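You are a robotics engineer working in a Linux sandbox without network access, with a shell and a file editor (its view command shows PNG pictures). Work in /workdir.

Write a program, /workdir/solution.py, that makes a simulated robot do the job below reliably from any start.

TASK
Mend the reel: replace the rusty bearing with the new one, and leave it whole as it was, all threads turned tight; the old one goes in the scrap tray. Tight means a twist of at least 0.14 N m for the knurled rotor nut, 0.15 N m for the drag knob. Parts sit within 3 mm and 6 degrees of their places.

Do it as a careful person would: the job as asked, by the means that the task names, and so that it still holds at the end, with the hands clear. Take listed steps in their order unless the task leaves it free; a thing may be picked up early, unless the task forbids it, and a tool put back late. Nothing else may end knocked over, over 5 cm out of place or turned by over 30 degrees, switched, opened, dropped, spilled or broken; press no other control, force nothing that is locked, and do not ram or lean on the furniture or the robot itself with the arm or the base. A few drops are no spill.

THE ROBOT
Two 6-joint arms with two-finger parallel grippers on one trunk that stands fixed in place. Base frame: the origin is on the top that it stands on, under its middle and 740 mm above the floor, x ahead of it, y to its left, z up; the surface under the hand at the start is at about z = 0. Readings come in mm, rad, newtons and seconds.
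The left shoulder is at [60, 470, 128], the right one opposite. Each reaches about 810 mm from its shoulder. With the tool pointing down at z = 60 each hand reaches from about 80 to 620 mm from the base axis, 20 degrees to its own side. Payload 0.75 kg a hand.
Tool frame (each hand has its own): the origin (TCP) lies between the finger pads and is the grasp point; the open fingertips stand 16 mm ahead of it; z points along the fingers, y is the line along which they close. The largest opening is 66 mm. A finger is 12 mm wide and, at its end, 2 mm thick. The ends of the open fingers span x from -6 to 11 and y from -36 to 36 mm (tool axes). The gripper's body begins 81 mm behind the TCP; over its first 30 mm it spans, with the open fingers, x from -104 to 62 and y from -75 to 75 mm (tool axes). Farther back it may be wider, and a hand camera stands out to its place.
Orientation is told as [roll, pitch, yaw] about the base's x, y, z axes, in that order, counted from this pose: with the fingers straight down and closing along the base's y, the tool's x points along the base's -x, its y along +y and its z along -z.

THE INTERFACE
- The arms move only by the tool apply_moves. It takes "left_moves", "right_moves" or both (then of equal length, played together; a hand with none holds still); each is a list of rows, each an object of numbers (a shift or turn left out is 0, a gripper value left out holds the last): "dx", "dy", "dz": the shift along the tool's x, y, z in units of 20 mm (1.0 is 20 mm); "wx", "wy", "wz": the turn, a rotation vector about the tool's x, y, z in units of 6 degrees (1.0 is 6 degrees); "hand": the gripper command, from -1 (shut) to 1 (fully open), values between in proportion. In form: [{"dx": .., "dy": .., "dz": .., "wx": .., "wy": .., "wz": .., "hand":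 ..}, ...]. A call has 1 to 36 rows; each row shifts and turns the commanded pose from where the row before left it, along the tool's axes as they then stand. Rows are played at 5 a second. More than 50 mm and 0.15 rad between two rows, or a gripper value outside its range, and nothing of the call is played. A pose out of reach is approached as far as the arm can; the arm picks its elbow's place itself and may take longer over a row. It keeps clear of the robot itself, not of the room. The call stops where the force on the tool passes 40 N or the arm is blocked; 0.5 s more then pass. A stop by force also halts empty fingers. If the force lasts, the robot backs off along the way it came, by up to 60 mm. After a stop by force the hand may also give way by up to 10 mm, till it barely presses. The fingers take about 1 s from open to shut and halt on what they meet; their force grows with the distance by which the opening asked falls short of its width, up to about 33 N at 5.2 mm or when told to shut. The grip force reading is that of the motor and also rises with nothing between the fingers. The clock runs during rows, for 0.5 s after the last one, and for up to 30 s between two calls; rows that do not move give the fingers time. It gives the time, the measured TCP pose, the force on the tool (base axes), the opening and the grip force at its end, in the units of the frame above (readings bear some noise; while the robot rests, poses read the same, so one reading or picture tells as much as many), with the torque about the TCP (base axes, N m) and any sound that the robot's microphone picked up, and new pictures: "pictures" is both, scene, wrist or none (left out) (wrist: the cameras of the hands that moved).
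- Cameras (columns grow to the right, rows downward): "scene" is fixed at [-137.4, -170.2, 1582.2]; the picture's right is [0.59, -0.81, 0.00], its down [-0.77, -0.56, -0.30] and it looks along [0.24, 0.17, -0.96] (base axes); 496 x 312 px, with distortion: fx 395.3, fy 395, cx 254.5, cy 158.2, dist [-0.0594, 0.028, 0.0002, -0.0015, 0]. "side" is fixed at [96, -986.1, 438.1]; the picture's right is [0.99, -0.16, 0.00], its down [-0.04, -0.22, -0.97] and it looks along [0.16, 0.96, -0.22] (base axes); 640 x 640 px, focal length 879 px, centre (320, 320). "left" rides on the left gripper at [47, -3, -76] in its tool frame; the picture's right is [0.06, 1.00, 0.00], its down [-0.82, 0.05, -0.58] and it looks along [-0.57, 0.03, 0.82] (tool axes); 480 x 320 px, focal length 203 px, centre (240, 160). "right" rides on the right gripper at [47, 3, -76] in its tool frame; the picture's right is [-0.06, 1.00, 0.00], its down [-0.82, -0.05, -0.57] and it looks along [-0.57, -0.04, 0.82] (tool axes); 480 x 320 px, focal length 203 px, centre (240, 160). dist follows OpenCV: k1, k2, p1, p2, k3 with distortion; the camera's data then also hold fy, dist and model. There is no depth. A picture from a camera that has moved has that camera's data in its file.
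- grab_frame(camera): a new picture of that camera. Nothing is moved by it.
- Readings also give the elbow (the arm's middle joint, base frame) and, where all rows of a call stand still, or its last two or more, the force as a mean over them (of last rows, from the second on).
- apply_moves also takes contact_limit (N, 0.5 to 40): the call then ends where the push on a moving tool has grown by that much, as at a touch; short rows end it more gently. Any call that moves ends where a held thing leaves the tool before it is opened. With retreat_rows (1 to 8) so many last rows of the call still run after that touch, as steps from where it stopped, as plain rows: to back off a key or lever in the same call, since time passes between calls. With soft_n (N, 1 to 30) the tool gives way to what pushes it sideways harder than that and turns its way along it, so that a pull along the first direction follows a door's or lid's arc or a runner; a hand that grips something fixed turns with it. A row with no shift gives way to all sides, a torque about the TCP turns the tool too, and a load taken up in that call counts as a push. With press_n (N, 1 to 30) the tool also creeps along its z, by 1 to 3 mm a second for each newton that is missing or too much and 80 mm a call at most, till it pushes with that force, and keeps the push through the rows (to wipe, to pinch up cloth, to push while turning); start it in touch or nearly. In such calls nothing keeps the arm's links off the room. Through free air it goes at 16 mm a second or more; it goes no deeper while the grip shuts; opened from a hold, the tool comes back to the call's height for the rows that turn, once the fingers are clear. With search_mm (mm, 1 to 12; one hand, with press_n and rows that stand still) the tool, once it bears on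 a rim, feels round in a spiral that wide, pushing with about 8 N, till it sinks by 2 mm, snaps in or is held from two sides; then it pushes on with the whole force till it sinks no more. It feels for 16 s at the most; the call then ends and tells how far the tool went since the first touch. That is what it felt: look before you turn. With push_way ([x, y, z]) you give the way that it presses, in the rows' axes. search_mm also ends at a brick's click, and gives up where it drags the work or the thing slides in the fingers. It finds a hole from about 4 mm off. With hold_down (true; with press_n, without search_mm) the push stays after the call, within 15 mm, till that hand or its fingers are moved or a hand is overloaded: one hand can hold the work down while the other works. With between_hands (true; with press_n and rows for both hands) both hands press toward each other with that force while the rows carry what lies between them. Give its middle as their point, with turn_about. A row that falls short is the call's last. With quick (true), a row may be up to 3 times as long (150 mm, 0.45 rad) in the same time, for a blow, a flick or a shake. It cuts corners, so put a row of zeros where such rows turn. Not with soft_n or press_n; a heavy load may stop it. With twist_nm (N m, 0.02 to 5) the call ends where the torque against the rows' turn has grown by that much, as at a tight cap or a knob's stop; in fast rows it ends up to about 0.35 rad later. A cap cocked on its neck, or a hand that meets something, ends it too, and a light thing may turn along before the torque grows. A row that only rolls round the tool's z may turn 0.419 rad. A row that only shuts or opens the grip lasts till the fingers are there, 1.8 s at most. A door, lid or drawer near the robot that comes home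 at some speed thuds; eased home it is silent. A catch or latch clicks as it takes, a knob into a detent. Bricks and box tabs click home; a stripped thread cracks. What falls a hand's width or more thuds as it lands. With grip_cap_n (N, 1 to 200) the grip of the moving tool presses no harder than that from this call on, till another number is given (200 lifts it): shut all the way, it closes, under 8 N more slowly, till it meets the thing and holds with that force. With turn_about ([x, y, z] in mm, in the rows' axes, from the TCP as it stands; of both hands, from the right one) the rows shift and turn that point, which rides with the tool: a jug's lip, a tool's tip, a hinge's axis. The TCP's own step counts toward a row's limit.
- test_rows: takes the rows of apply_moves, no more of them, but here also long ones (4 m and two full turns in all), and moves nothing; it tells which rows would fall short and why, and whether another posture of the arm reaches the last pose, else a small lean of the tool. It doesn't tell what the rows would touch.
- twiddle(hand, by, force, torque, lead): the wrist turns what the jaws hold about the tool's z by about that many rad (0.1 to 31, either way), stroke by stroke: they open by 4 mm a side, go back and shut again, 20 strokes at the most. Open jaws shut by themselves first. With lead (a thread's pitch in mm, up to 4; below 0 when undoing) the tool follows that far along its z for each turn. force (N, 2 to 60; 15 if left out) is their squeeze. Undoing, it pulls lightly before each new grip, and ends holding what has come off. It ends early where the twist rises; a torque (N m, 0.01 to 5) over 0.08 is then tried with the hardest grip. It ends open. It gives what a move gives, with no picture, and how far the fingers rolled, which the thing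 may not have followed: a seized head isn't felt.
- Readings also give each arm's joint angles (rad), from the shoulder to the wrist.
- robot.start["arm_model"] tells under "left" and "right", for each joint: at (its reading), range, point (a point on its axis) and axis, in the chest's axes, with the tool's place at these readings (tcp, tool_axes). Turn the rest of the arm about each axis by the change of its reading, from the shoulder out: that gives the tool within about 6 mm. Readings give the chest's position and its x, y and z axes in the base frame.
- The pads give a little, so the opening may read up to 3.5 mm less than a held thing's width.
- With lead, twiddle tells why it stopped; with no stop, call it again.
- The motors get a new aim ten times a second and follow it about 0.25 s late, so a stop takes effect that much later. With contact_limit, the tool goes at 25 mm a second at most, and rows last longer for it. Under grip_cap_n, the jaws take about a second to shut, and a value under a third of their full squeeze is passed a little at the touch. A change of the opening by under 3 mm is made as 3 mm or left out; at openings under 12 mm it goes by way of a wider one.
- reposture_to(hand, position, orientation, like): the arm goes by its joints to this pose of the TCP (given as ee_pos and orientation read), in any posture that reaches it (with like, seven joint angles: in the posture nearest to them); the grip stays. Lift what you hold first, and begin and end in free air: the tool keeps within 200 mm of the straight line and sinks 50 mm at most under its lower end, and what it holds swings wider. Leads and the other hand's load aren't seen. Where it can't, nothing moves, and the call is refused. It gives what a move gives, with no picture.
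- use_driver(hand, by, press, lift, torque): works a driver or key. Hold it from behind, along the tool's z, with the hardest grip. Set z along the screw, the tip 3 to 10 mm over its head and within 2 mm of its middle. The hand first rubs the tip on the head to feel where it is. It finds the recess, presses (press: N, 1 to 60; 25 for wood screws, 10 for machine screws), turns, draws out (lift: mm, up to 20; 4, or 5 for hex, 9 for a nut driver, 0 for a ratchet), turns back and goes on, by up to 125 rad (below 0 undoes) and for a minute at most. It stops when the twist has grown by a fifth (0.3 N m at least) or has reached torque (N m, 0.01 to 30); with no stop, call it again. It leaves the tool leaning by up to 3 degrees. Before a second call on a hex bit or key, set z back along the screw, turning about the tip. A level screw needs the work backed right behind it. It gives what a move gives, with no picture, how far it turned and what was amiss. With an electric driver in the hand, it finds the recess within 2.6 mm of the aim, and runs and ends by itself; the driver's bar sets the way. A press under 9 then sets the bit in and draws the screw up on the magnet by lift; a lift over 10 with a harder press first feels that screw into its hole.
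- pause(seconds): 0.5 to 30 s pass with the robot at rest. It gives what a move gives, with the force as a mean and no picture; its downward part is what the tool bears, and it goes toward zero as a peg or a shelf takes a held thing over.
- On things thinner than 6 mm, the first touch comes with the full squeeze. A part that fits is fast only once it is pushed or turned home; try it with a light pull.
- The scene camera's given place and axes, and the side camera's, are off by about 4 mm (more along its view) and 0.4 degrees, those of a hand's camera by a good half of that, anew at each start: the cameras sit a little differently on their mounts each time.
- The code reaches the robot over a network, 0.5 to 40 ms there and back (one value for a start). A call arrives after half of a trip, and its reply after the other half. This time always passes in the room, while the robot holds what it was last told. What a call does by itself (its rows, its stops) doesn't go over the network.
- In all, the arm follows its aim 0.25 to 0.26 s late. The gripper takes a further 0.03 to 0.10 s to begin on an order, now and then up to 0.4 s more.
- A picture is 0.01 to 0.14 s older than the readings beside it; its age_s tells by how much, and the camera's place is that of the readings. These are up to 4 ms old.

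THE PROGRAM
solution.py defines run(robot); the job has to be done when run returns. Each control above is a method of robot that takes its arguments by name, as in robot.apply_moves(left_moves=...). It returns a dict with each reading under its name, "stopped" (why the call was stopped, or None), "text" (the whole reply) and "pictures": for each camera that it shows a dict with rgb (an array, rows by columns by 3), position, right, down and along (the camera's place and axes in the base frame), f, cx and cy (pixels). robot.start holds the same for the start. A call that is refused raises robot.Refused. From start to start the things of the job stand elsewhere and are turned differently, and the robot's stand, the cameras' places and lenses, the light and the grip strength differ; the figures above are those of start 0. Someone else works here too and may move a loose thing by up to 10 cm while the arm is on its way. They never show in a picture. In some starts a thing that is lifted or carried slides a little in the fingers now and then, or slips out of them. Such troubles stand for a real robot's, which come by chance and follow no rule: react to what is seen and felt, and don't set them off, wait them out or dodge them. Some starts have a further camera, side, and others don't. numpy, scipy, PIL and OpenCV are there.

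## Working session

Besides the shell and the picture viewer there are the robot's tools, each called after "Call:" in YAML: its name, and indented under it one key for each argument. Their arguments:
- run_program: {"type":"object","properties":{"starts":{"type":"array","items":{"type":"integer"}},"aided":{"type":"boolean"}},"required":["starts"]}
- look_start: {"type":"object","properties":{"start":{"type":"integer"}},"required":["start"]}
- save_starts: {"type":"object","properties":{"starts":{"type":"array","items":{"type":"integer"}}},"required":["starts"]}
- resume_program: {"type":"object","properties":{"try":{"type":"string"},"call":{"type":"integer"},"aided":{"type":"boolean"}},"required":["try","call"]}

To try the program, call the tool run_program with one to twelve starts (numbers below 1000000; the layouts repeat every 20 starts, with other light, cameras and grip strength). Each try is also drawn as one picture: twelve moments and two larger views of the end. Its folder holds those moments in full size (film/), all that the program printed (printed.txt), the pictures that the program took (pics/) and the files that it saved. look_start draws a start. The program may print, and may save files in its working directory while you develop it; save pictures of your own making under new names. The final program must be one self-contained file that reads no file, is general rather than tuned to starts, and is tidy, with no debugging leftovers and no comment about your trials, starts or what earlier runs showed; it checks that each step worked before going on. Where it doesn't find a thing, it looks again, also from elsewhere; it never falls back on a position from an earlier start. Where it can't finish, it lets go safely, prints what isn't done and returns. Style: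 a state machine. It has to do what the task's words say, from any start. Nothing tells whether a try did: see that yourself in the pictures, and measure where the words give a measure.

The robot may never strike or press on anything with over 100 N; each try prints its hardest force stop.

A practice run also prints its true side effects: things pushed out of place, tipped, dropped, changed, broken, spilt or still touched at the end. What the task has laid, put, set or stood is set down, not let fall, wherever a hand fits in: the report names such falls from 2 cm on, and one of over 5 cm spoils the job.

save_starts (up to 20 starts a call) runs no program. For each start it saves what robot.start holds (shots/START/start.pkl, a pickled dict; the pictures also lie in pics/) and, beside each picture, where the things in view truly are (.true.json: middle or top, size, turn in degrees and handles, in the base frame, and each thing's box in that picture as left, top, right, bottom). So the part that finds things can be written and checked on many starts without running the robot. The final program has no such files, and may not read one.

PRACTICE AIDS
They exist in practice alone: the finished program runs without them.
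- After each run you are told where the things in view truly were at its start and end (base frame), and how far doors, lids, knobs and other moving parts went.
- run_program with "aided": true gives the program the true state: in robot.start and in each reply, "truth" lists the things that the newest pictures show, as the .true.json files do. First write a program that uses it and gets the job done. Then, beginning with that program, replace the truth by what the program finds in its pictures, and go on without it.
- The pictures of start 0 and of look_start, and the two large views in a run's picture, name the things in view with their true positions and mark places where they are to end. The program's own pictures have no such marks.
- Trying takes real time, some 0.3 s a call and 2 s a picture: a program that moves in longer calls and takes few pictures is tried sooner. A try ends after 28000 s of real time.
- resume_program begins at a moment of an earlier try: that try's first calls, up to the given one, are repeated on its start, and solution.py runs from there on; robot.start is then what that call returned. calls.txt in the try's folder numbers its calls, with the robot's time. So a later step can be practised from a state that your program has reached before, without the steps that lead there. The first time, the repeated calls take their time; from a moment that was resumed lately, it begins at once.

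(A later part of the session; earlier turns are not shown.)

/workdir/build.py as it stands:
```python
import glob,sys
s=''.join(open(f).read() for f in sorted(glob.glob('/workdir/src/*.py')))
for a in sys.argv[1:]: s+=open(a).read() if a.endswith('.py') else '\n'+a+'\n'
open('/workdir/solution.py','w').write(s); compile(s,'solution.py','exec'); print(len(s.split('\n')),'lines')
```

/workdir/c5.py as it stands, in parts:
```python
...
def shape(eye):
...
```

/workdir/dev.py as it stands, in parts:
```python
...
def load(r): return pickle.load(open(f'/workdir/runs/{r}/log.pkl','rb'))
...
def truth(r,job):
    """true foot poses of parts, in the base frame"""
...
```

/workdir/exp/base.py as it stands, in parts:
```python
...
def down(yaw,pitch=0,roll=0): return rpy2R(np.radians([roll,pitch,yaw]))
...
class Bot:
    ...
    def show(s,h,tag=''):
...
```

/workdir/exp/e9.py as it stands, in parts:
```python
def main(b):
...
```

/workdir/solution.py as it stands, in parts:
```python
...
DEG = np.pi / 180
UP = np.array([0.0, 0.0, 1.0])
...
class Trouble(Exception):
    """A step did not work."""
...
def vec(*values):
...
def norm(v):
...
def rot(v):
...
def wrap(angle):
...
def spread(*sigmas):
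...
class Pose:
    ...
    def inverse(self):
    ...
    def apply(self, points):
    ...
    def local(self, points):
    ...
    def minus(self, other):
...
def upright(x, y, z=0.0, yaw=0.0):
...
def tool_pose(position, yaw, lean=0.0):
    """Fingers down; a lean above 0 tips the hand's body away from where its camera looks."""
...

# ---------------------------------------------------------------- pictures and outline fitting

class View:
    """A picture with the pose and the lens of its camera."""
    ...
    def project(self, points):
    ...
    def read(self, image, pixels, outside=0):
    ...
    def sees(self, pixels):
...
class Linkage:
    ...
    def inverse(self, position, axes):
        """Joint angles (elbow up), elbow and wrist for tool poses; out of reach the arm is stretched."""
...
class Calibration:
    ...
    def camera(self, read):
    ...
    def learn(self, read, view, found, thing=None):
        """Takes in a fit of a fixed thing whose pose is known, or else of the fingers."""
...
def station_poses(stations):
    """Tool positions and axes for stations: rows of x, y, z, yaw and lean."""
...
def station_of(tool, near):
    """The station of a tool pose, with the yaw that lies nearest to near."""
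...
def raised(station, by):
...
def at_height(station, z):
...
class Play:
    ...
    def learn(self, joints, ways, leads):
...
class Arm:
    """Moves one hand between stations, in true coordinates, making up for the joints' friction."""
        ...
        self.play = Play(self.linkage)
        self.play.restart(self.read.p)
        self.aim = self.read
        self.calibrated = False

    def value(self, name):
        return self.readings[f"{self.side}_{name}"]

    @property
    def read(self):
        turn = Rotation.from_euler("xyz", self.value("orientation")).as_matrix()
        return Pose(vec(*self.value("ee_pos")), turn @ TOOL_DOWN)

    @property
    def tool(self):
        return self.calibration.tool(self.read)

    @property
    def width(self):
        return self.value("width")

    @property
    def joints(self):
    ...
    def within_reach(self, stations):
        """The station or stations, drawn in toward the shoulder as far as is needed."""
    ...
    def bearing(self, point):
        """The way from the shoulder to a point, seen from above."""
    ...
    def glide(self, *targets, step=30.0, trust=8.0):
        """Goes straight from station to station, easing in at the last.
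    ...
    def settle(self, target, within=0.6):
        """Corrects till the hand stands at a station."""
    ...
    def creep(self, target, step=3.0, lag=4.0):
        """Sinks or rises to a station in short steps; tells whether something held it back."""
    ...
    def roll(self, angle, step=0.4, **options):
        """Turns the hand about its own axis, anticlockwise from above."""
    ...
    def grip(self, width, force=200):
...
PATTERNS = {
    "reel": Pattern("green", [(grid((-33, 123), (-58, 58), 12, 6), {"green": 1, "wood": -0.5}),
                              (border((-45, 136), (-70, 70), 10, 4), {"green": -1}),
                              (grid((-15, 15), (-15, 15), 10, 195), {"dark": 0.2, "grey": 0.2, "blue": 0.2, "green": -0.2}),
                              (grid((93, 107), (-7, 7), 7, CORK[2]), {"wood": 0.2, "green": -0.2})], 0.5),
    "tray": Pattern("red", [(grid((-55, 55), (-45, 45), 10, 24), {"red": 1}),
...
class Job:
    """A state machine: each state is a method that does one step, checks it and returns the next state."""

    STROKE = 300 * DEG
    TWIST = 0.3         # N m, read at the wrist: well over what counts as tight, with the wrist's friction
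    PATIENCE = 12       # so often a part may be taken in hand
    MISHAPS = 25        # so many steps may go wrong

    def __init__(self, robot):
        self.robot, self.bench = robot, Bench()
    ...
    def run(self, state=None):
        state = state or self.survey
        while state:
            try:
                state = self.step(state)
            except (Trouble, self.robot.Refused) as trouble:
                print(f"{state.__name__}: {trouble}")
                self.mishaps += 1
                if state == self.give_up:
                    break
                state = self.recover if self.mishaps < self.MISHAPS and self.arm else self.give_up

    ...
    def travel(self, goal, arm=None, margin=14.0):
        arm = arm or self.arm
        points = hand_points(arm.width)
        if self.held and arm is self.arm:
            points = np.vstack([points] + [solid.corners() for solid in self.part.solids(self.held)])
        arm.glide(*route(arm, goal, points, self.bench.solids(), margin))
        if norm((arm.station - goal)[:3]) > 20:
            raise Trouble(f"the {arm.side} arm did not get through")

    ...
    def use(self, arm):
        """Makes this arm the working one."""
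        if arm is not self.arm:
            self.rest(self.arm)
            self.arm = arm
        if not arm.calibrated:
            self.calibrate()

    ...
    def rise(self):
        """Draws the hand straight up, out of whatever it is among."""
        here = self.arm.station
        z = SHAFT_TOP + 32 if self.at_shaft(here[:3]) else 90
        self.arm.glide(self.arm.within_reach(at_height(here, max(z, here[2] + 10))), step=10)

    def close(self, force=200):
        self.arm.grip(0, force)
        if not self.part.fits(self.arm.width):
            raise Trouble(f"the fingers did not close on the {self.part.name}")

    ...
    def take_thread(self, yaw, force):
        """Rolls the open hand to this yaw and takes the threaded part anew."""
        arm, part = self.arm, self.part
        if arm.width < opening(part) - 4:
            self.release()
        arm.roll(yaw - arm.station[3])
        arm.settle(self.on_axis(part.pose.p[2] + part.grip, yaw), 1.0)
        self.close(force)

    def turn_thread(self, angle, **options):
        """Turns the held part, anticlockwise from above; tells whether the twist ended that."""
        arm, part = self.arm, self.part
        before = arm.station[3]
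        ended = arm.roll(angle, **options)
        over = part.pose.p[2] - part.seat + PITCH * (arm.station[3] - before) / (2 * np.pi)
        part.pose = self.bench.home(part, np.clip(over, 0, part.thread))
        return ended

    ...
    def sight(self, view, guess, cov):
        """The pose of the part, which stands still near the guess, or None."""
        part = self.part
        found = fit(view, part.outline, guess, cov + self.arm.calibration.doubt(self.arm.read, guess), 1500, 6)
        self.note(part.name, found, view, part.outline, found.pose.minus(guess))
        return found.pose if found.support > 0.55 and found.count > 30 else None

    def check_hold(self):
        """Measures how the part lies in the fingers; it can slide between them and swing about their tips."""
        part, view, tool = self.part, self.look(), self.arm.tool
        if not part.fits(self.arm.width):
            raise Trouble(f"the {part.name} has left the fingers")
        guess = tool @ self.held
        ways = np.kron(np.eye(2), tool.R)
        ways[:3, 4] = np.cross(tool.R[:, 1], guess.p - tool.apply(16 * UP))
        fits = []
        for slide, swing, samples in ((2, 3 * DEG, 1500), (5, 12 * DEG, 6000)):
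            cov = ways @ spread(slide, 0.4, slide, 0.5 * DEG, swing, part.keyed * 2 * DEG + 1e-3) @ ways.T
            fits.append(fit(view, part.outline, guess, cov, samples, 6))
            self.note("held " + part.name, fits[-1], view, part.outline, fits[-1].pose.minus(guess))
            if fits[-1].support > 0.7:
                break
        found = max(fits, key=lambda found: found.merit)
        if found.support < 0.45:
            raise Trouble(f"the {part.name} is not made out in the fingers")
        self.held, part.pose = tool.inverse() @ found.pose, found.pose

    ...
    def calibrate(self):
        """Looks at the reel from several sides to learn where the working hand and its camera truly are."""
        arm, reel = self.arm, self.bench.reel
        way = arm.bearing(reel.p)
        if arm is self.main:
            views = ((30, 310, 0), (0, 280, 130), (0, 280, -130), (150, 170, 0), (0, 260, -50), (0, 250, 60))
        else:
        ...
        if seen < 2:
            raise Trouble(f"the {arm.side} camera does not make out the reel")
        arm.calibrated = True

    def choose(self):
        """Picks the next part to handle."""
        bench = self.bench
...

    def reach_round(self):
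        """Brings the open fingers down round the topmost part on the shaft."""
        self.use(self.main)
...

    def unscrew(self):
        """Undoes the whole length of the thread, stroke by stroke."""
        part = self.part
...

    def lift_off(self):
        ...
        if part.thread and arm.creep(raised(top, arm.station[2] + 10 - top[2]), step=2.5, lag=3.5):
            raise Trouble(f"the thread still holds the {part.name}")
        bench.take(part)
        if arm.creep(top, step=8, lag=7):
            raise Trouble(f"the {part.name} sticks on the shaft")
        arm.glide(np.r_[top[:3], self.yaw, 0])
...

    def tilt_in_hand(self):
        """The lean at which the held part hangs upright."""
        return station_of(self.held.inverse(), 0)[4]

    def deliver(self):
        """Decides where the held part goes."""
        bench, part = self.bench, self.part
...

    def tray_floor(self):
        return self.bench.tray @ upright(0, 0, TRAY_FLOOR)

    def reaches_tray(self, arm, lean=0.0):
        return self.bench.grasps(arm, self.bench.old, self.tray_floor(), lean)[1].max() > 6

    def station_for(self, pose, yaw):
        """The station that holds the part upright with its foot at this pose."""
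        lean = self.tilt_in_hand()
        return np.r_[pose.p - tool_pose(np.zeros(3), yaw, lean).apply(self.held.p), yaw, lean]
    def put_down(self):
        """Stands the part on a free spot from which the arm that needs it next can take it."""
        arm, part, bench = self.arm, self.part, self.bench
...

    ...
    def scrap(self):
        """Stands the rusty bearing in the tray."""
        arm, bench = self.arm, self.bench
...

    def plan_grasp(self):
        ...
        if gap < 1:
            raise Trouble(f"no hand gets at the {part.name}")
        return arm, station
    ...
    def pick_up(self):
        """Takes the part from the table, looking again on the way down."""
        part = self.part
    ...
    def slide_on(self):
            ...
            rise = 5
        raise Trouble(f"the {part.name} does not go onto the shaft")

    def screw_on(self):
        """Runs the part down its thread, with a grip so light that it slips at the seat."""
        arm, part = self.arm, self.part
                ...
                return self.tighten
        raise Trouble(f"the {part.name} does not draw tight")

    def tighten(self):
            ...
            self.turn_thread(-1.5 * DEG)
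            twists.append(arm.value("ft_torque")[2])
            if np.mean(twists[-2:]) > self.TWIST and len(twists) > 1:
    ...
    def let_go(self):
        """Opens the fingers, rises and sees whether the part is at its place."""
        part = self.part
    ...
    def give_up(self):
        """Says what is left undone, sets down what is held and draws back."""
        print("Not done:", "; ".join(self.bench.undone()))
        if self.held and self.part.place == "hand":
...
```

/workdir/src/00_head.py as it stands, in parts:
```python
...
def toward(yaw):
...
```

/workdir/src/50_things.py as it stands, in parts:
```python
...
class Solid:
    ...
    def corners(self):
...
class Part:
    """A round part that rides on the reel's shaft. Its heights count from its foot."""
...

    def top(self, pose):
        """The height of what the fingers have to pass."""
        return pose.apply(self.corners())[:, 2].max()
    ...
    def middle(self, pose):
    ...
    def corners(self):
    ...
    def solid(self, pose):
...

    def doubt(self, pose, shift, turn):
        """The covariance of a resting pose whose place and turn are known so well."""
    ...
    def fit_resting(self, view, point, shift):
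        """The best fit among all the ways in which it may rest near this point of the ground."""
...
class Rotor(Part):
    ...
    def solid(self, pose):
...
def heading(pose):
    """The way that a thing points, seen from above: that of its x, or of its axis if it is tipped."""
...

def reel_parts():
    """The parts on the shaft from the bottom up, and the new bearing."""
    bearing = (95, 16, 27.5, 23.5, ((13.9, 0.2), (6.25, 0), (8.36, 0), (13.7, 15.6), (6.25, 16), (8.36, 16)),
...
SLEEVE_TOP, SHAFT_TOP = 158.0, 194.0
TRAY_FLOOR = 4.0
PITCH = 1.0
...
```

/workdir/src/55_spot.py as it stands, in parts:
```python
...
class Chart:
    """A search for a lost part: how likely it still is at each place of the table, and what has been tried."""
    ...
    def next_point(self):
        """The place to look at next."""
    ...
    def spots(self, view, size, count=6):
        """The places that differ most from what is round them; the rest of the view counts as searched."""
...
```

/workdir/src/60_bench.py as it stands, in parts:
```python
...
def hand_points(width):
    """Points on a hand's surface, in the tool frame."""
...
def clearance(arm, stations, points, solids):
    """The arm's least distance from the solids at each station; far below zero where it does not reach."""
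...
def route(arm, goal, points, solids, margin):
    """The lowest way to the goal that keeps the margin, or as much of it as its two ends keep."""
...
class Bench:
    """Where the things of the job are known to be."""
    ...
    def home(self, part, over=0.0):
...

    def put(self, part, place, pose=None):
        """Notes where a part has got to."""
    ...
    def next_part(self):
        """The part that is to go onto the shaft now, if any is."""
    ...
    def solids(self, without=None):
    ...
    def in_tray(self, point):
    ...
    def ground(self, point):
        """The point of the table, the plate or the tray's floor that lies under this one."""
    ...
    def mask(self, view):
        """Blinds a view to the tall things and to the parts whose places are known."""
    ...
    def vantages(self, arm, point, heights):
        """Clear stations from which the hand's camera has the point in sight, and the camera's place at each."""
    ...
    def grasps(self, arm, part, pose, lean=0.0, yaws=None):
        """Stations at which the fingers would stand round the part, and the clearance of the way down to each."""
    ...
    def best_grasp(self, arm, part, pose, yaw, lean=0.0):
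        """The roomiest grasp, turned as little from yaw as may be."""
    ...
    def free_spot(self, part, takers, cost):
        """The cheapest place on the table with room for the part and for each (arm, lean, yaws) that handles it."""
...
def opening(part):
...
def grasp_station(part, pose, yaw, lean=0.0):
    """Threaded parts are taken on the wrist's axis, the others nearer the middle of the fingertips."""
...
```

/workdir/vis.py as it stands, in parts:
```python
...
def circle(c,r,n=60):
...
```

```bash
cd /workdir; cat > src/70_job.py <<'EOF'


# ---------------------------------------------------------------- the robot at the bench

class Worker:
    """The skills that the job's states are made of: moving, gripping and looking."""

    LEANS = vec(0, 15, -15, 25, -25, 33, -33, 40, -40) * DEG

    def __init__(self, robot):
        self.robot, self.bench = robot, Bench()
        self.arms = [Arm(robot, side, robot.start) for side in ("left", "right")]
        self.main = self.helper = None  # the arm nearer the reel, and the other
        self.arm = None                 # the one that is at work
        self.part = None                # the part being handled
        self.held = None                # its pose in the tool frame while it is held
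        self.yaw = 0.0                  # the hand's yaw for work on the shaft

    # -------------------------------------------------- moving

    def travel(self, goal, arm=None, margin=14.0):
        arm = arm or self.arm
        points = hand_points(arm.width)
        if self.held and arm is self.arm:
            points = np.vstack([points, self.held.apply(self.part.corners())])
        arm.glide(*route(arm, goal, points, self.bench.solids(), margin))
        if norm((arm.station - goal)[:3]) > 20:
            raise Trouble(f"the {arm.side} arm did not get through")

    def rest(self, arm, swing=0.0):
        shoulder = arm.linkage.shoulder[:2]
        yaw = -np.sign(shoulder[1]) * swing
        self.travel(vec(*shoulder + 250 * toward(yaw), 330, yaw, 0), arm, margin=30)

    def use(self, arm):
        """Makes this arm the working one."""
        if arm is not self.arm:
            self.rest(self.arm)
            self.arm = arm
        if not arm.calibrated:
            self.calibrate()

    def on_axis(self, z, yaw):
        return vec(*self.bench.reel.p[:2], z, yaw, 0)

    def at_shaft(self, point, within=10):
        return norm((point[:3] - self.bench.reel.p)[:2]) < within and point[2] > 80

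    def rise(self):
        """Draws the hand straight up, out of whatever it is among."""
        here = self.arm.station
        z = SHAFT_TOP + 32 if self.at_shaft(here) else 90
        self.arm.glide(self.arm.within_reach(at_height(here, max(z, here[2] + 10))), step=10)

    # -------------------------------------------------- gripping

    def close(self, force=200):
        self.arm.grip(0, force)
        if not self.part.fits(self.arm.width):
            raise Trouble(f"the fingers did not close on the {self.part.name}")

    def release(self):
        self.held = None
        self.arm.grip(opening(self.part))

    def reach_down(self, grasp):
        """Lowers the open fingers round the part from just over it."""
        arm = self.arm
        arm.settle(at_height(grasp, arm.station[2]), 0.8)
        if arm.creep(grasp, step=5, lag=4.5):
            raise Trouble(f"the fingers do not get round the {self.part.name}")
        arm.settle(grasp, 0.7)

    def just_over(self, grasp):
        return at_height(grasp, self.part.top(self.part.pose) + 25)

    def take_thread(self, yaw, force):
        """Rolls the open hand to this yaw and takes the threaded part anew."""
        arm, part = self.arm, self.part
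        if arm.width < opening(part) - 4:
            self.release()
        arm.roll(yaw - arm.station[3])
        arm.settle(self.on_axis(part.pose.p[2] + part.grip, yaw), 1.0)
        self.close(force)

    def turn_thread(self, angle, **options):
        """Turns the held part, anticlockwise from above; tells whether the twist ended that."""
        arm, part = self.arm, self.part
        before = arm.station[3]
        ended = arm.roll(angle, **options)
        over = part.over + PITCH * (arm.station[3] - before) / (2 * np.pi)
        part.pose = self.bench.home(part, np.clip(over, 0, part.thread))
        return ended

    def foot(self):
        """Where the held part's foot is."""
        return self.arm.tool.apply(self.held.p)

    def tilt_in_hand(self):
        """The lean at which the held part hangs upright."""
        return station_of(self.held.inverse(), 0)[4]

    def best_lean(self):
        return np.clip(self.tilt_in_hand(), self.LEANS.min(), self.LEANS.max())

    def yaw_for_reel(self):
        """The hand's yaw at which the held part is turned as it belongs on the reel."""
        hanging = tool_pose(np.zeros(3), self.yaw, self.best_lean()) @ self.held
        return self.yaw + self.part.keyed * wrap(heading(self.bench.reel) - heading(hanging))

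    def station_for(self, point, yaw):
        """The station that holds the part as upright as may be, standing on this point."""
        lean = self.best_lean()
        hanging = tool_pose(np.zeros(3), yaw, lean) @ self.held
        lowest = (self.part.corners() @ hanging.R[2]).min()
        return np.r_[point - hanging.p - lowest * UP, yaw, lean]

    def reaches_tray(self, arm, lean=0.0):
        return self.bench.grasps(arm, self.bench.old, self.bench.tray_floor(), lean)[1].max() > 6

    def taker(self):
        """The arm that is to bring the part to its place."""
        return self.helper if self.part is self.bench.old and not self.reaches_tray(self.main) else self.main

    def plan_grasp(self):
        """The arm, station and clearance for picking the part up: along its axis and by its taker, if may be."""
        part, taker, options = self.part, self.taker(), []
        for arm, lean in itertools.product(self.arms, self.LEANS):
            stations, gaps = self.bench.grasps(arm, part, part.pose, lean)
            askew = np.arccos(np.clip(-station_poses(stations)[1][:, :, 2] @ part.pose.R[:, 2], -1, 1))
            turn = abs(stations[:, 3] - (self.yaw if arm is self.main else arm.bearing(part.pose.p)))
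            merits = (np.interp(gaps, (-1000, 9, 14), (-1000, 9, 10)) - 2 * askew - 0.3 * turn
                      - 3 * ((arm is not taker) | (askew > 6 * DEG)) - 0.3 * (arm is not taker))
            options += zip(merits, itertools.repeat(arm), stations, gaps)
        return max(options, key=lambda option: option[0])[1:]

    def set_down(self, spot, yaw, place):
        """Stands the held part on a spot, lets go, and sees whether it stands there."""
        arm, part, bench = self.arm, self.part, self.bench
        self.travel(raised(self.station_for(spot.p, yaw), 45))
        self.check_hold()
        station = self.station_for(spot.p, yaw)
        arm.glide(raised(station, 14), step=10)
        if not arm.creep(raised(station, -14), lag=3.5) or arm.station[2] > station[2] + 9:
            raise Trouble(f"the {part.name} finds no clear ground")
        pose = arm.tool @ self.held
        bench.put(part, place, upright(*pose.p[:2], spot.p[2], heading(pose)))
        self.release()
        arm.glide(raised(arm.station, 25), step=8)
        arm.glide(raised(station, Bench.HOVER))
        pose = self.sight(self.look(), part.pose, part.doubt(part.pose, 2))
        bench.put(part, place if pose else "lost", pose)

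    # -------------------------------------------------- looking

    def scan(self, *names):
        """Finds things from afar. The arms swing so that they hide nothing for good, and their cameras help out."""
        found, brightest = dict.fromkeys(names), 0
        for swing in vec(0, 70, 35, 85) * DEG:
            for arm in self.arms:
                self.rest(arm, swing)
            picture = self.robot.grab_frame(camera="scene")["pictures"]["scene"]
            brightest = np.maximum(brightest, picture["rgb"])
            scene = View({**picture, "rgb": brightest})
            if swing:
                found = {name: found[name] or PATTERNS[name].spot(scene) for name in names}
                if all(found.values()):
                    return found, scene
        for arm in self.arms:
            view = arm.look()
            found = {name: found[name] or PATTERNS[name].spot(view) for name in names}
        return found, scene

    def calibrate(self):
        """Looks at the reel from several sides to learn where the working hand and its camera truly are."""
        arm, axis = self.arm, self.bench.reel.p[:2]
        if arm is self.main:
            views = ((30, 310, 0), (0, 280, 130), (0, 280, -130), (150, 170, 0), (0, 260, -50), (0, 250, 60))
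        else:
            views = ((130, 290, 0), (150, 220, 40), (180, 140, -30), (180, 140, 25))
        arm.grip(66)
        seen = 0
        for back, z, turn in views:
            for yaw in arm.bearing(axis) + vec(0, 20, -20, 40, -40) * DEG:
                station = arm.within_reach(vec(*axis - back * toward(yaw), z, yaw + turn * DEG, 0))
                if clearance(arm, station[None], hand_points(66), self.bench.solids())[0] > (20 if seen else 35):
                    self.travel(station, margin=14 if seen else 35)
                    seen += self.align(arm.look())
                    break
        if seen < 2:
            raise Trouble(f"the {arm.side} camera does not make out the reel")
        arm.calibrated = True

    def align(self, view):
        """Corrects the arm's calibration by the reel; tells whether that is made out in the view."""
        arm, reel, outline = self.arm, self.bench.reel, self.bench.reel_outline
        if view.sees(view.project(reel.apply(outline(reel.local(view.pose.p)).points))).sum() < 70:
            return False
        effort = (400, 3) if arm.calibrated else (4000, 8)
        found = fit(view, outline, reel, arm.calibration.doubt(arm.read, reel), *effort)
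        if found.support > 0.5:
            arm.calibration.learn(arm.read, view, found, reel)
            view.pose = arm.calibration.camera(arm.read)
        return found.support > 0.5

    def look(self):
        view = self.arm.look()
        if self.held:
            self.part.pose = self.arm.tool @ self.held
        self.align(view)
        return view

    def look_at(self, point, heights, eyes):
        """A picture of the point, from a place that is then added to the eyes; None if no new one is to be had."""
        options = []
        for arm in self.arms:
            for station, eye in zip(*self.bench.vantages(arm, point, heights)):
                if all(norm(eye - other) > 45 for other in eyes):
                    cost = norm(eye - point) + 10 * abs(station[3] - arm.bearing(point)) + 150 * (arm is not self.arm)
                    options.append((cost, arm, station, eye))
        if not options:
            return None
        _, arm, station, eye = min(options, key=lambda option: option[0])
        eyes.append(eye)
        self.use(arm)
        arm.grip(66)
        self.travel(station)
        return self.look()

    def look_down_shaft(self):
        self.use(self.main)
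        arm, z = self.arm, max(SHAFT_TOP, self.part.pose.p[2] + self.part.height) + 30
        self.release()
        if self.at_shaft(arm.station):
            arm.glide(self.on_axis(z, arm.station[3]), step=12)
        else:
            self.travel(self.on_axis(z, self.yaw))
        arm.settle(self.on_axis(z, arm.station[3]), 1.5)
        return self.look()

    def sight(self, view, guess, cov, support=0.55):
        """The pose of the part, which stands still near the guess, or None."""
        found = fit(view, self.part.outline, guess, cov + self.arm.calibration.doubt(self.arm.read, guess))
        return found.pose if found.support > support and found.count > 30 else None

    def sight_on_shaft(self, view, guess, shift=0.4, turn=3 * DEG, support=0.55):
        return self.sight(view, guess, spread(shift, shift, 3, DEG, DEG, self.part.keyed * turn + 1e-3), support)

    def check_hold(self):
        """Measures how the part lies in the fingers; it can slide between them and swing about their tips."""
        part, view, tool = self.part, self.look(), self.arm.tool
        if not part.fits(self.arm.width):
            raise Trouble(f"the {part.name} has left the fingers")
        guess = tool @ self.held
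        ways = np.kron(np.eye(2), tool.R)
        ways[:3, 4] = np.cross(tool.R[:, 1], guess.p - tool.apply(16 * UP))
        fits = []
        for slide, swing, samples in ((2, 3 * DEG, 1500), (5, 12 * DEG, 6000)):
            cov = ways @ spread(slide, 0.4, slide, 0.5 * DEG, swing, part.keyed * 2 * DEG + 1e-3) @ ways.T
            fits.append(fit(view, part.outline, guess, cov, samples))
            if fits[-1].support > 0.7:
                break
        found = max(fits, key=lambda found: found.merit)
        if found.support < 0.45:
            raise Trouble(f"the {part.name} is not made out in the fingers")
        self.held, part.pose = tool.inverse() @ found.pose, found.pose


# ---------------------------------------------------------------- the job

class Job(Worker):
    """A state machine: each state is a method that does one step, checks it and returns the next state."""

    STROKE = 300 * DEG
    TWIST = 0.28        # N m, read at the wrist: what counts as tight, with a margin for the wrist's friction
    PATIENCE = 14       # so often a part may be gone for
    ROUNDS = 16         # so many places a search may look at
    MISHAPS = 25        # so many steps may go wrong

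    def __init__(self, robot):
        super().__init__(robot)
        self.chart = None   # the search that is under way
        self.mishaps = 0

    def run(self):
        state = self.survey
        while state and self.mishaps < self.MISHAPS + 4:
            try:
                state = state()
            except (Trouble, self.robot.Refused) as trouble:
                print(f"{state.__name__}: {trouble}")
                self.mishaps += 1
                state = self.recover if self.arm and self.mishaps < self.MISHAPS else self.withdraw
        undone = self.bench.undone()
        print("Not done: " + "; ".join(undone) if undone else "The reel is mended and the rusty bearing is in the tray.")

    def survey(self):
        """Finds the things of the job, and chooses the arm that works on the reel."""
        bench = self.bench
        found, scene = self.scan(*PATTERNS)
        for name in ("reel", "tray"):
            if not found[name]:
                raise Trouble(f"the {name} is not found")
        bench.tray, bench.leaflet = found["tray"], found["leaflet"]
        bench.place_reel(found["reel"])
        bench.place_reel(fit(scene, bench.reel_outline, bench.reel, spread(6, 6, 0.01, 1e-4, 1e-4, 4 * DEG), 500, 4).pose)
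        bench.put(bench.new, "table" if found["new bearing"] else "lost", found["new bearing"] or bench.reel)
        self.main, self.helper = sorted(self.arms, key=lambda arm: norm(arm.linkage.shoulder - bench.reel.p))
        way = self.main.bearing(bench.reel.p)
        self.yaw = way + wrap(2 * (heading(bench.reel) - way)) / 2
        self.arm = self.helper
        self.use(self.main)
        return self.choose

    def choose(self):
        """Picks the next part to handle."""
        bench = self.bench
        lost = [part for part in bench.parts if part.place == "lost"]
        if lost:
            self.part, state = lost[0], self.search if self.chart else self.miss
        elif bench.old.place == "shaft" or bench.stack and not bench.stack[-1].home:
            self.part, state = bench.stack[-1], self.reach_round
        elif bench.old.place != "tray":
            self.part, state = bench.old, self.pick_up
        elif bench.next_part():
            self.part, state = bench.next_part(), self.pick_up
        else:
            return self.withdraw
        self.part.handled += 1
        return state if self.part.handled <= self.PATIENCE else self.withdraw

    # -------------------------------------------------- taking a part off the shaft

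    def reach_round(self):
        """Brings the open fingers down round the topmost part on the shaft."""
        part, bench = self.part, self.bench
        if not self.sight_on_shaft(self.look_down_shaft(), part.pose) and not part.home:
            bench.put(part, "lost")
            return self.choose
        grasp = grasp_station(part, part.pose, self.yaw + part.keyed * wrap(heading(part.pose) - heading(bench.reel)))
        self.arm.glide(self.just_over(grasp), step=10)
        self.reach_down(grasp)
        if part.thread and part.over < part.thread + 4:
            return self.unscrew if bench.old.place == "shaft" else self.screw_on
        self.close()
        return self.lift_off

    def unscrew(self):
        """Undoes the whole length of the thread, stroke by stroke."""
        part = self.part
        first = self.arm.bearing(self.bench.reel.p) - self.STROKE / 2
        turns = max(part.thread - part.over, 0) / PITCH + 0.5
        part.home = False
        for stroke in range(int(np.ceil(turns * 2 * np.pi / self.STROKE))):
            self.take_thread(first, 25 if stroke else 200)
            self.turn_thread(self.STROKE)
        self.close()
        return self.lift_off

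    def lift_off(self):
        """Draws the part up off the shaft."""
        arm, part, bench = self.arm, self.part, self.bench
        self.held, part.home = arm.tool.inverse() @ part.pose, False
        top = raised(arm.station, max(SHAFT_TOP + 16 - self.foot()[2], 10))
        top[:2] += (bench.reel.p - self.foot())[:2]
        if part.thread and arm.creep(at_height(top, arm.station[2] + 10), step=2.5, lag=3.5):
            raise Trouble(f"the thread still holds the {part.name}")
        bench.put(part, "hand")
        if arm.creep(top, step=8, lag=7):
            raise Trouble(f"the {part.name} sticks on the shaft")
        arm.glide(np.r_[top[:3], self.yaw, 0])
        self.check_hold()
        return self.deliver

    # -------------------------------------------------- carrying

    def deliver(self):
        """Decides where the held part goes."""
        bench, part, tilt = self.bench, self.part, self.tilt_in_hand()
        if part is bench.old and tilt == self.best_lean() and self.reaches_tray(self.arm, tilt):
            return self.scrap
        if part is bench.next_part() and self.arm is self.main and abs(tilt) < 5 * DEG:
            return self.slide_on
        return self.put_down

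    def put_down(self):
        """Stands the part on a free spot from which the arm that needs it next can take it."""
        arm, part, bench, taker = self.arm, self.part, self.bench, self.taker()
        lean = self.best_lean() * (abs(self.best_lean()) > 5 * DEG)
        side = np.sign(arm.linkage.shoulder[1])

        def cost(spots):
            if arm is not taker:
                return np.maximum(*(norm(spots - each.linkage.shoulder) for each in self.arms))
            if part in (bench.old, bench.new):
                return norm(spots - part.pose.p)
            return norm(spots - bench.reel.p) + 3 * np.maximum(80 - side * spots[:, 1], 0)

        if part.keyed:
            yaw = self.yaw_for_reel()
            spot = bench.free_spot(part, [(arm, lean, [yaw]), (taker, 0, [self.yaw])], cost)
        else:
            spot = bench.free_spot(part, [(arm, lean, None), (taker, 0, None)], cost)
            yaw = bench.best_grasp(arm, part, spot, arm.station[3], lean)[3]
        bench.shunned.append(spot.p)
        self.set_down(spot, yaw, "table")
        bench.shunned.pop()
        return self.choose

    def scrap(self):
        """Stands the rusty bearing in the tray."""
        arm, bench = self.arm, self.bench
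        station = bench.best_grasp(arm, self.part, bench.tray_floor(), arm.station[3], self.best_lean())
        self.travel(arm.within_reach(at_height(station, 150)))
        view = self.look()
        cov = spread(5, 5, 1, 0.3 * DEG, 0.3 * DEG, 4 * DEG) + arm.calibration.doubt(arm.read, bench.tray)
        found = fit(view, tray_outline, bench.tray, cov)
        if found.support < 0.5:
            bench.tray = self.scan("tray")[0]["tray"] or bench.tray
            raise Trouble("the tray was not where it had been")
        bench.tray = found.pose
        self.set_down(bench.tray_floor(), station[3], "tray")
        return self.choose

    def pick_up(self):
        """Takes the part from the table, looking again on the way down."""
        part, bench = self.part, self.bench
        arm, grasp, gap = self.plan_grasp()
        if gap < 1:
            if part is bench.old and bench.in_tray(part.pose.p):
                bench.put(part, "tray")
                return self.choose
            raise Trouble(f"no hand gets at the {part.name}")
        self.use(arm)
        self.release()
        self.travel(raised(grasp, Bench.HOVER))
        for shift in (5, 2):
            pose = self.sight(self.look(), part.pose, part.doubt(part.pose, shift))
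            if not pose:
                bench.put(part, "lost")
                return self.choose
            grasp = grasp_station(part, pose, grasp[3] + wrap(heading(pose) - heading(part.pose)), grasp[4])
            part.pose = pose
            arm.glide(self.just_over(grasp), step=12)
        self.reach_down(grasp)
        self.close()
        self.held = squared(arm.tool.inverse() @ part.pose)
        bench.put(part, "hand")
        arm.glide(raised(grasp, 40), step=10)
        self.check_hold()
        return self.deliver

    # -------------------------------------------------- putting a part onto the shaft

    def slide_on(self):
        """Lowers the part over the shaft till it rests on its seat or on its thread, feeling round if it catches."""
        arm, part, bench = self.arm, self.part, self.bench
        self.travel(self.station_for(bench.reel.p + UP * (SHAFT_TOP + 16), self.yaw_for_reel()))
        self.check_hold()
        rest, rise = part.seat + part.thread, -6
        for radius, angle in [(0, 0), *itertools.product((1.3, 2.6), vec(0, 180, 60, 240, 120, 300) * DEG)]:
            if abs(self.tilt_in_hand()) > 9 * DEG:
                break
            goal = self.station_for(bench.reel.p + vec(*radius * toward(angle), part.seat - 10), self.yaw_for_reel())
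            arm.settle(at_height(goal, arm.station[2] + rise), 0.5)
            arm.creep(goal)
            if self.foot()[2] > rest + 2:
                self.check_hold()
            if self.foot()[2] < rest + 3.5:
                bench.put(part, "shaft", bench.home(part, part.thread))
                return self.screw_on if part.thread else self.let_go
            rise = 5
        raise Trouble(f"the {part.name} does not go onto the shaft")

    def screw_on(self):
        """Runs the part down its thread, with a grip so light that it slips at the seat."""
        arm, part = self.arm, self.part
        first = arm.bearing(self.bench.reel.p) + self.STROKE / 2
        for _ in range(int(part.thread / PITCH * 2)):
            if not self.held:
                self.take_thread(first, 15)
            if part.over > part.thread - 1.3 * PITCH or not part.over:
                arm.glide(self.on_axis(arm.station[2] - 2, arm.station[3]), trust=0)
            step = 0.4 if part.over > 2 * PITCH else 0.17
            ended = self.turn_thread(first - self.STROKE - arm.station[3], twist_nm=0.13, step=step)
            self.release()
            if ended:
                return self.tighten
        raise Trouble(f"the {part.name} does not draw tight")

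    def tighten(self):
        """Turns on by degrees with a firm grip till the twist is reached; a part that jams early comes off again."""
        arm, part = self.arm, self.part
        self.take_thread(self.yaw, 28)
        twists = [0.0]
        for _ in range(40):
            self.turn_thread(-DEG)
            twists.append(arm.value("ft_torque")[2])
            if np.mean(twists[-2:]) > self.TWIST or twists[-1] > 1.4 * self.TWIST:
                return self.unscrew if part.over > 2 * PITCH else self.let_go
        self.release()
        part.handled += 1
        return self.screw_on if part.handled <= self.PATIENCE else self.withdraw

    def let_go(self):
        """Opens the fingers, rises and sees whether the part is at its place."""
        part, bench = self.part, self.bench
        part.pose = bench.home(part)
        pose = self.sight_on_shaft(self.look_down_shaft(), part.pose)
        if not pose:
            bench.put(part, "lost")
        elif pose.p[2] > part.seat + 4.5 or abs(wrap(heading(pose) - heading(part.pose))) > 4.5 * DEG:
            part.pose = upright(*part.pose.p[:2], pose.p[2], heading(pose))
        else:
            part.home = True
        return self.choose

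    # -------------------------------------------------- finding a part that has slipped or been moved

    def miss(self):
        """Looks for the part on the shaft, if it was last there, and else begins a search of the table."""
        part, bench = self.part, self.bench
        last = part.pose
        if self.at_shaft(last.p, 45):
            part.pose = upright(*bench.reel.p[:2], part.seat + part.thread, heading(last))
            view = self.look_down_shaft()
            if self.sight_on_shaft(view, part.pose, turn=15 * DEG, support=0.7):
                bench.put(part, "shaft", self.found_on_shaft(view))
                return self.choose
        self.chart = Chart(last.p, [solid for solid in bench.solids() if solid.top > 10])
        self.note_suspects(self.look())
        return self.search

    def note_suspects(self, view):
        part, bench = self.part, self.bench
        bench.mask(view)
        fits = [part.fit_resting(view, bench.ground(point), 0.2 * part.width)
                for point in self.chart.spots(view, part.width)]
        fits = sorted((found for found in fits if found.support > 0.72 and found.count > 35),
                      key=lambda found: found.support)
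        self.chart.suspects = [found.pose for found in fits[-3:]]

    def search(self):
        """Looks at the place where the part is now likeliest to be."""
        chart = self.chart
        if chart.suspects:
            return self.inspect
        if chart.rounds >= self.ROUNDS:
            return self.withdraw
        view = self.look_at(chart.next_point(), (170, 240), chart.eyes)
        chart.rounds += 1 if view else 0.25
        if view:
            self.note_suspects(view)
        return self.search

    def inspect(self):
        """Looks from close by and from another side at what may be the part."""
        part, bench, chart = self.part, self.bench, self.chart
        point = part.middle(chart.suspects.pop())
        view = self.look_at(point, (90, 130, 180, 240), [self.arm.calibration.camera(self.arm.read).p])
        if view:
            found = part.fit_resting(view, bench.ground(point), 4)
            if found.support > 0.72 and found.count > 45 and norm(part.middle(found.pose) - point) < 9:
                bench.put(part, "table", found.pose)
                self.chart = None
                return self.choose
        chart.cleared.append(point)
        return self.search

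    # -------------------------------------------------- after a step that went wrong, and at the end

    def recover(self):
        """Gets the hand clear and sees what has become of the part."""
        arm, part, bench = self.arm, self.part, self.bench
        if part and part.place == "hand":
            arm.grip(0)
            part.pose = arm.tool @ self.held
            clear = raised(arm.station, max(SHAFT_TOP + 16 - part.pose.p[2], 5))
            if not part.fits(arm.width):
                bench.put(part, "lost")
            elif self.at_shaft(part.pose.p) and arm.creep(clear, step=5, lag=7):
                bench.put(part, "shaft", bench.home(part, self.foot()[2] - part.seat))
            else:
                self.rise()
                return self.put_down
        if part:
            self.release()
        self.rise()
        return self.choose

    def withdraw(self):
        """Sets down what is still held, and draws the hand back."""
        if self.part and self.part.place == "hand" and self.part.fits(self.arm.width):
            self.put_down()
        if self.arm:
            self.held = None
            self.arm.grip(66)
            self.rise()
            self.rest(self.arm)


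def run(robot):
    Job(robot).run()
EOF
cat > /tmp/edit.py <<'EOF'
def sub(f,a,b,n=1):
    s=open(f).read(); assert s.count(a)>=1,(f,a); open(f,'w').write(s.replace(a,b,n))
f='src/50_things.py'
sub(f,'''    def top(self, pose):
        """The height of what''','''    @property
    def over(self):
        """How far it stands over its seat."""
        return round(self.pose.p[2] - self.seat, 3)

    def top(self, pose):
        """The height of what''')
sub(f,'def doubt(self, pose, shift, turn):','def doubt(self, pose, shift, turn=4 * DEG):')
sub(f,'''def reel_parts():''','''def squared(held):
    """A part's pose in the tool frame once the fingers have shut on it and centred it between them."""
    axis = held.R[:, 2]
    return Pose(held.p * [1, 0, 1], rot(np.cross(axis, axis * [1, 0, 1])) @ held.R)


def reel_parts():''')
f='src/60_bench.py'
sub(f,'''    def put(self, part''','''    def tray_floor(self):
        return self.tray @ upright(0, 0, TRAY_FLOOR)

    def place_reel(self, pose):
        self.reel = pose
        for part in self.stack:
            part.pose = self.home(part)

    def put(self, part''')
f='src/70_job.py'
sub(f,'''            part.pose = upright(*bench.reel.p[:2], part.seat + part.thread, heading(last))
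            view = self.look_down_shaft()
            if self.sight_on_shaft(view, part.pose, turn=15 * DEG, support=0.7):
                bench.put(part, "shaft", self.found_on_shaft(view))
                return self.choose
''','''            seated = part.pose = upright(*bench.reel.p[:2], part.seat + part.thread, heading(last))
            view = self.look_down_shaft()
            pose = self.sight_on_shaft(view, seated, turn=15 * DEG, support=0.7)
            if pose:
                pose = upright(*seated.p, heading(pose))
            elif part.seat < SLEEVE_TOP:
                pose = self.sight_on_shaft(view, Pose(vec(*seated.p[:2], SLEEVE_TOP), seated.R), 2, 15 * DEG, 0.7)
            if pose:
                bench.put(part, "shaft", pose)
                return self.choose
''')
EOF
python /tmp/edit.py
cat > harness.py <<'EOF'


# ================================================================ development harness
import pickle as _pk, sys as _sys, types as _types, os as _os, time as _time, glob as _glob, traceback as _tb, functools as _ft
np.set_printoptions(precision=1, suppress=True, linewidth=200)
_RESUME = None; _UNTIL = None; _HOOK = None; _J = [None]
_mod = _types.ModuleType('sol'); _sys.modules['sol'] = _mod
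for _n, _c in list(globals().items()):
    if isinstance(_c, type) and _c.__module__ == Pose.__module__ and _c is not Pose: _c.__module__ = 'sol'; setattr(_mod, _n, _c)
Pose.__module__ = 'sol'; _mod.Pose = Pose
class _Log:
    def __init__(s, r, n=0):
        s.r = r; s.start = r.start; s.Refused = r.Refused; s.n = n; s.f = open('log.pk', 'wb'); s.truth = {}; s.put('start', {}, r.start)
    def __reduce__(s): return (int, ())
    def put(s, name, k, r):
        if r.get('pictures'):
            for t in r.get('truth', []): s.truth[t['name']] = dict(t, n=s.n)
        if 'left_ee_pos' in r: s.last = r
        r = dict(r); r['pictures'] = {c: dict(p, rgb=cv2.imencode('.png', p['rgb'])[1]) for c, p in r.get('pictures', {}).items()}
        _pk.dump((s.n, name, k, r), s.f); s.f.flush()
    def __getattr__(s, name):
        def f(**k):
            r = getattr(s.r, name)(**k); s.n += 1; s.put(name, k, r)
            extra = [l for l in r['text'].split('\n') if not l.startswith(('left', 'right', 'chest', 't:', 'taken', 'truth', 'stop'))]
            if r.get('stopped') or extra: _say('  #%d STOP' % s.n, (r.get('stopped') or '')[:90], str(extra)[:200] if extra else '')
            return r
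        return f
_det = open('detail.txt', 'w')
def _say(*a): print(*a, file=_det); _det.flush()
def _note(*w):
    self = _J[0]; a = self.arm; s = a.station if a else np.zeros(5)
    _say('  #%d' % self.robot.n, *w, '| st', s[:3] - [*self.bench.reel.p[:2], 0] if a else '', s[3:] / DEG, *(('F', np.array(a.value('ft_force')), 'Tz', a.value('ft_torque')[2], 'w', a.width, a.value('finger_force')) if a else ()))
def _fitnote(name, f, v, shape, guess):
    self = _J[0]; L = self.robot; a = self.arm; d = f.pose.minus(guess)
    held = ('held', (a.tool.inverse() @ f.pose).p, round(station_of(f.pose.inverse() @ a.tool, 0)[4] / DEG, 1)) if name.startswith('check') else ('at', f.pose.p, 'tilt %.0f' % (np.arccos(np.clip(f.pose.R[2, 2], -1, 1)) / DEG)) if 'reel' not in name else ()
    _say('  #%d %s sup %.2f n %d' % (L.n, name, f.support, f.count), d[:3], d[3:] / DEG, *held)
    if not hasattr(v, 'im'): v.im = cv2.resize(np.uint8(v.rgb[..., ::-1]), None, fx=2, fy=2, interpolation=cv2.INTER_CUBIC); v.k = 0
    u = v.project(f.pose.apply(shape(f.pose.local(v.pose.p)).points))
    for p in u[v.sees(u)]: cv2.circle(v.im, tuple(int(x) for x in np.round(((p + .5) * 2 - .5) * 16)), 16, (0, 255, 255) if 'reel' in name else (255, 0, 255), -1, cv2.LINE_AA, 4)
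    v.k += 1; cv2.putText(v.im, '%d %s %.2f' % (L.n, name, f.support), (6, 26 * v.k), 0, .8, (0, 255, 255), 2); _os.makedirs('o', exist_ok=True); cv2.imwrite('o/%04d.jpg' % L.n, v.im)
_fit = fit
def fit(view, shape, guess, cov, *a):
    f = _fit(view, shape, guess, cov, *a); who = _sys._getframe(1).f_code.co_name
    if who not in ('fit_resting', 'look'):
        _fitnote(who + ' ' + (shape.__self__.name if shape.__name__ == 'outline' else shape.__name__[:4]), f, view, shape, guess)
    return f
_resting = Part.fit_resting
def _fr2(part, view, point, shift):
    f = _resting(part, view, point, shift); _fitnote('resting ' + part.name, f, view, part.outline, Pose(point, f.pose.R)); return f
Part.fit_resting = _fr2
def _state(fn):
    @_ft.wraps(fn)
    def g(self):
        L = self.robot; _os.makedirs('ck', exist_ok=True)
        for a in self.arms: a.readings = {k: v for k, v in a.readings.items() if k != 'pictures'}
        name = fn.__name__; part = self.part.name if self.part else ''
        if not self.chart: _pk.dump((name, self), open('ck/%d_%s.pk' % (L.n, name), 'wb'))
        if name != 'choose': _say('#%d t=%.0f %s %s' % (L.n, L.last['t'], name, part))
        if _UNTIL and _UNTIL(self, name): return None
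        try: return fn(self)
        except Exception as e: _note('TROUBLE', e); raise
    return g
for _n, _c in list(vars(Job).items()):
    if callable(_c) and _c.__code__.co_argcount == 1 and _n != 'run': setattr(Job, _n, _state(_c))
def _after(cls, name, show):
    fn = getattr(cls, name)
    @_ft.wraps(fn)
    def g(*a, **k):
        r = fn(*a, **k); show(r, *a, **k); return r
    setattr(cls, name, g)
_after(Arm, 'creep', lambda r, a, *_, **k: _note('creep', r, *(('foot', _J[0].foot() - _J[0].bench.reel.p) if _J[0].held else ())))
_after(Worker, 'turn_thread', lambda r, j, *_, **k: _note('turn', r, j.part.over))
_after(Worker, 'plan_grasp', lambda r, j: _say('  grasp', r[0].side, r[1][:3], r[1][3:] / DEG, 'gap %.1f' % r[2]))
_after(Worker, 'scan', lambda r, j, *n: _say('  scan', {k: v and (v.p[:2], round(heading(v) / DEG)) for k, v in r[0].items()}))
_after(Bench, 'free_spot', lambda r, *_: _say('  spot', r.p))
def run(robot):
    try:
        if _RESUME:
            folder, n, *which = _RESUME; L = _Log(robot, n)
            name, job = _pk.load(open(sorted(_glob.glob('/workdir/runs/%s/ck/%d_%s.pk' % (folder, n, which[0] if which else '*')), key=_os.path.getmtime)[0], 'rb'))
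            job.robot = L; _J[0] = job
            for a in job.arms: a.robot = L
            if _HOOK: return _HOOK(job)
            Job.survey = getattr(Job, name); job.run()
        else:
            L = _Log(robot); _J[0] = job = Job(L); job.run()
    except Exception:
        _say(_tb.format_exc()); print(_tb.format_exc()[-700:])
    print('calls', L.n, 't', L.last['t'])
EOF
python build.py harness.py; python -m pyflakes solution.py 2>&1 | head; awk 'length>120 {print FILENAME": "FNR": "length}' src/*.py; cat exp/h1.py
```

```text
1909 lines
python3.13: No module named pyflakes
src/20_hand.py: 18: 121
src/40_arm.py: 223: 123
src/50_things.py: 209: 123
src/55_spot.py: 89: 124
src/60_bench.py: 10: 126
src/70_job.py: 295: 121
src/70_job.py: 306: 122
_rng=np.random.default_rng(int(_time.time()*1000)%100000)
def _true(job,name):
    N={'rotor':'reel rotor','spool':'loaded spool','rotor nut':'knurled rotor nut'}.get(name,name)
    return job.robot.truth.get(N)
def _drop(job,spot,yaw,place):
    a=job.arm; part=job.part; L=job.robot
    send=a.send
    def s2(rows,**o):
        i=int(_rng.integers(1,len(rows)-2)); rows=[dict(r) for r in rows[:i+3]]; rows[i]['hand']=(a.width+4)/33-1
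        del a.send; send(rows,**o); a.robot.apply_moves(**{a.side+'_moves':[{'dz':0.}]*5})
        raise Trouble('x')
    # keep aim consistent
    aim0=a.aim; a.send=s2
    try: job.travel(raised(job.station_for(spot,yaw),45))
    except Trouble: pass
    a.readings=L.apply_moves(**{a.side+'_moves':[{'wz':1.},{'wz':1.},{'wz':-1.},{'wz':-1.}]*3},twist_nm=.02)
    a.aim=a.read; a.play.restart(a.aim.p)
    last=(a.tool@job.held).p; job.held=None; part.place='lost'; a.grip(66)
    a.glide(at_height(a.station,240))
    for turn in (0,60,-60):
        job.travel(a.within_reach(vec(*last[:2],240,a.bearing(last)+turn*DEG,0))); job.look()
    job.rest(a); L.grab_frame(camera='scene')
    t=_true(job,part.name); _say('DROP',L.n,part.name,last,t and {k:t[k] for k in ('centre','yaw','tilt','n')})
    c=vec(*t['centre']); part.pose=upright(*c[:2]); part.place='table'
    if c[2]>60: raise SystemExit
    for z,turn in ((150,0),(100,40)):
        try: job.travel(a.within_reach(vec(*c[:2],z,a.bearing(c)+turn*DEG,0))); job.look()
        except Trouble: pass
    if part is job.bench.old: job.choose=None
Job.set_down=_drop
```

```bash
cd /workdir; grep -h " tray sup" runs/018*/detail.txt runs/017*/detail.txt| cut -c1-120; python - <<'EOF'
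import re,glob,collections
d=collections.defaultdict(list)
for f in glob.glob('/workdir/runs/018*/detail.txt'):
    st=''
    for l in open(f):
        if l.startswith('#'): st=l.split()[2]
        m=re.match(r'  #\d+ (.*) sup ([\d.]+) n (\d+)',l)
        if m and m[1]!='reel': d[st,m[1]].append(float(m[2]))
for k in sorted(d): print(k,len(d[k]),sorted(d[k])[:4])
EOF
```

```text
  #357 tray sup 0.85 n 50 [ 1.8  1.3 -0.8] [0.  0.1 0.1] 
  #313 tray sup 0.79 n 46 [ 2.8  1.  -1.9] [-0.2  0.1  1.7] 
  #374 tray sup 0.90 n 52 [-1.  -3.6 -0.8] [0.1 0.1 3.3] 
  #357 tray sup 0.84 n 49 [ 1.1 -3.4  1. ] [-0.  -0.1  2.1] 
  #652 tray sup 0.88 n 50 [ 0.6 -1.7  0.9] [-0.2 -0.  -0.1] 
('let_go', 'drag knob') 4 [0.7, 0.72, 0.77, 0.77]
('let_go', 'drag pack') 4 [0.83, 0.85, 0.85, 0.9]
('let_go', 'new bearing') 4 [0.58, 0.65, 0.71, 0.8]
('let_go', 'rotor') 4 [0.69, 0.73, 0.74, 0.78]
('let_go', 'rotor nut') 4 [0.79, 0.79, 0.82, 0.84]
('let_go', 'spool') 4 [0.86, 0.86, 0.89, 0.91]
('lift_off', 'held drag knob') 9 [0.65, 0.68, 0.7, 0.7]
('lift_off', 'held drag pack') 6 [0.84, 0.84, 0.84, 0.86]
('lift_off', 'held rotor') 7 [0.64, 0.64, 0.68, 0.69]
('lift_off', 'held rotor nut') 6 [0.87, 0.89, 0.93, 0.97]
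('lift_off', 'held rusty bearing') 5 [0.87, 0.93, 0.96, 0.98]
('lift_off', 'held spool') 6 [0.82, 0.87, 0.89, 0.91]
('pick_up', 'drag knob') 10 [0.65, 0.69, 0.7, 0.7]
('pick_up', 'drag pack') 8 [0.88, 0.9, 0.91, 0.93]
('pick_up', 'held drag knob') 5 [0.76, 0.76, 0.81, 0.82]
('pick_up', 'held drag pack') 4 [0.85, 0.87, 0.9, 0.91]
('pick_up', 'held new bearing') 8 [0.61, 0.61, 0.8, 0.88]
('pick_up', 'held rotor') 4 [0.7, 0.77, 0.79, 0.79]
('pick_up', 'held rotor nut') 4 [0.9, 0.91, 0.92, 0.94]
('pick_up', 'held rusty bearing') 3 [0.92, 0.95, 0.99]
('pick_up', 'held spool') 4 [0.88, 0.89, 0.91, 0.94]
('pick_up', 'new bearing') 14 [0.69, 0.83, 0.88, 0.88]
('pick_up', 'rotor') 8 [0.65, 0.7, 0.71, 0.72]
('pick_up', 'rotor nut') 8 [0.87, 0.9, 0.9, 0.9]
('pick_up', 'rusty bearing') 6 [0.9, 0.95, 0.95, 0.95]
('pick_up', 'spool') 8 [0.91, 0.91, 0.93, 0.94]
('put_down', 'drag knob') 7 [0.66, 0.68, 0.72, 0.72]
('put_down', 'drag pack') 6 [0.86, 0.87, 0.9, 0.95]
('put_down', 'held drag knob') 7 [0.7, 0.79, 0.8, 0.81]
('put_down', 'held drag pack') 6 [0.81, 0.86, 0.86, 0.87]
('put_down', 'held new bearing') 3 [0.83, 0.84, 0.87]
('put_down', 'held rotor') 8 [0.66, 0.67, 0.67, 0.68]
('put_down', 'held rotor nut') 6 [0.84, 0.89, 0.91, 0.92]
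('put_down', 'held rusty bearing') 4 [0.87, 0.89, 0.96, 0.98]
('put_down', 'held spool') 6 [0.85, 0.88, 0.9, 0.92]
('put_down', 'new bearing') 3 [0.9, 0.94, 0.94]
('put_down', 'rotor') 5 [0.55, 0.66, 0.7, 0.72]
('put_down', 'rotor nut') 6 [0.85, 0.88, 0.88, 0.9]
('put_down', 'rusty bearing') 4 [0.86, 0.93, 0.94, 0.96]
('put_down', 'spool') 6 [0.82, 0.86, 0.89, 0.9]
('reach_round', 'drag knob') 6 [0.59, 0.72, 0.74, 0.76]
('reach_round', 'drag pack') 6 [0.79, 0.84, 0.84, 0.84]
('reach_round', 'rotor') 6 [0.67, 0.73, 0.75, 0.76]
('reach_round', 'rotor nut') 6 [0.77, 0.79, 0.82, 0.86]
('reach_round', 'rusty bearing') 5 [0.69, 0.78, 0.79, 0.81]
('reach_round', 'spool') 6 [0.75, 0.84, 0.85, 0.88]
('scrap', 'held rusty bearing') 4 [0.93, 0.95, 0.95, 0.98]
('scrap', 'rusty bearing') 4 [0.93, 0.94, 0.98, 1.0]
('scrap', 'tray') 4 [0.79, 0.84, 0.85, 0.9]
('search', 'search') 4 [0.45, 0.48, 0.53, 0.53]
('slide_on', 'held drag knob') 5 [0.7, 0.71, 0.73, 0.74]
('slide_on', 'held drag pack') 4 [0.85, 0.89, 0.9, 0.91]
('slide_on', 'held new bearing') 4 [0.88, 0.91, 0.93, 0.96]
('slide_on', 'held rotor') 6 [0.67, 0.68, 0.69, 0.69]
('slide_on', 'held rotor nut') 4 [0.89, 0.9, 0.93, 0.96]
('slide_on', 'held spool') 4 [0.87, 0.91, 0.93, 1.0]
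```

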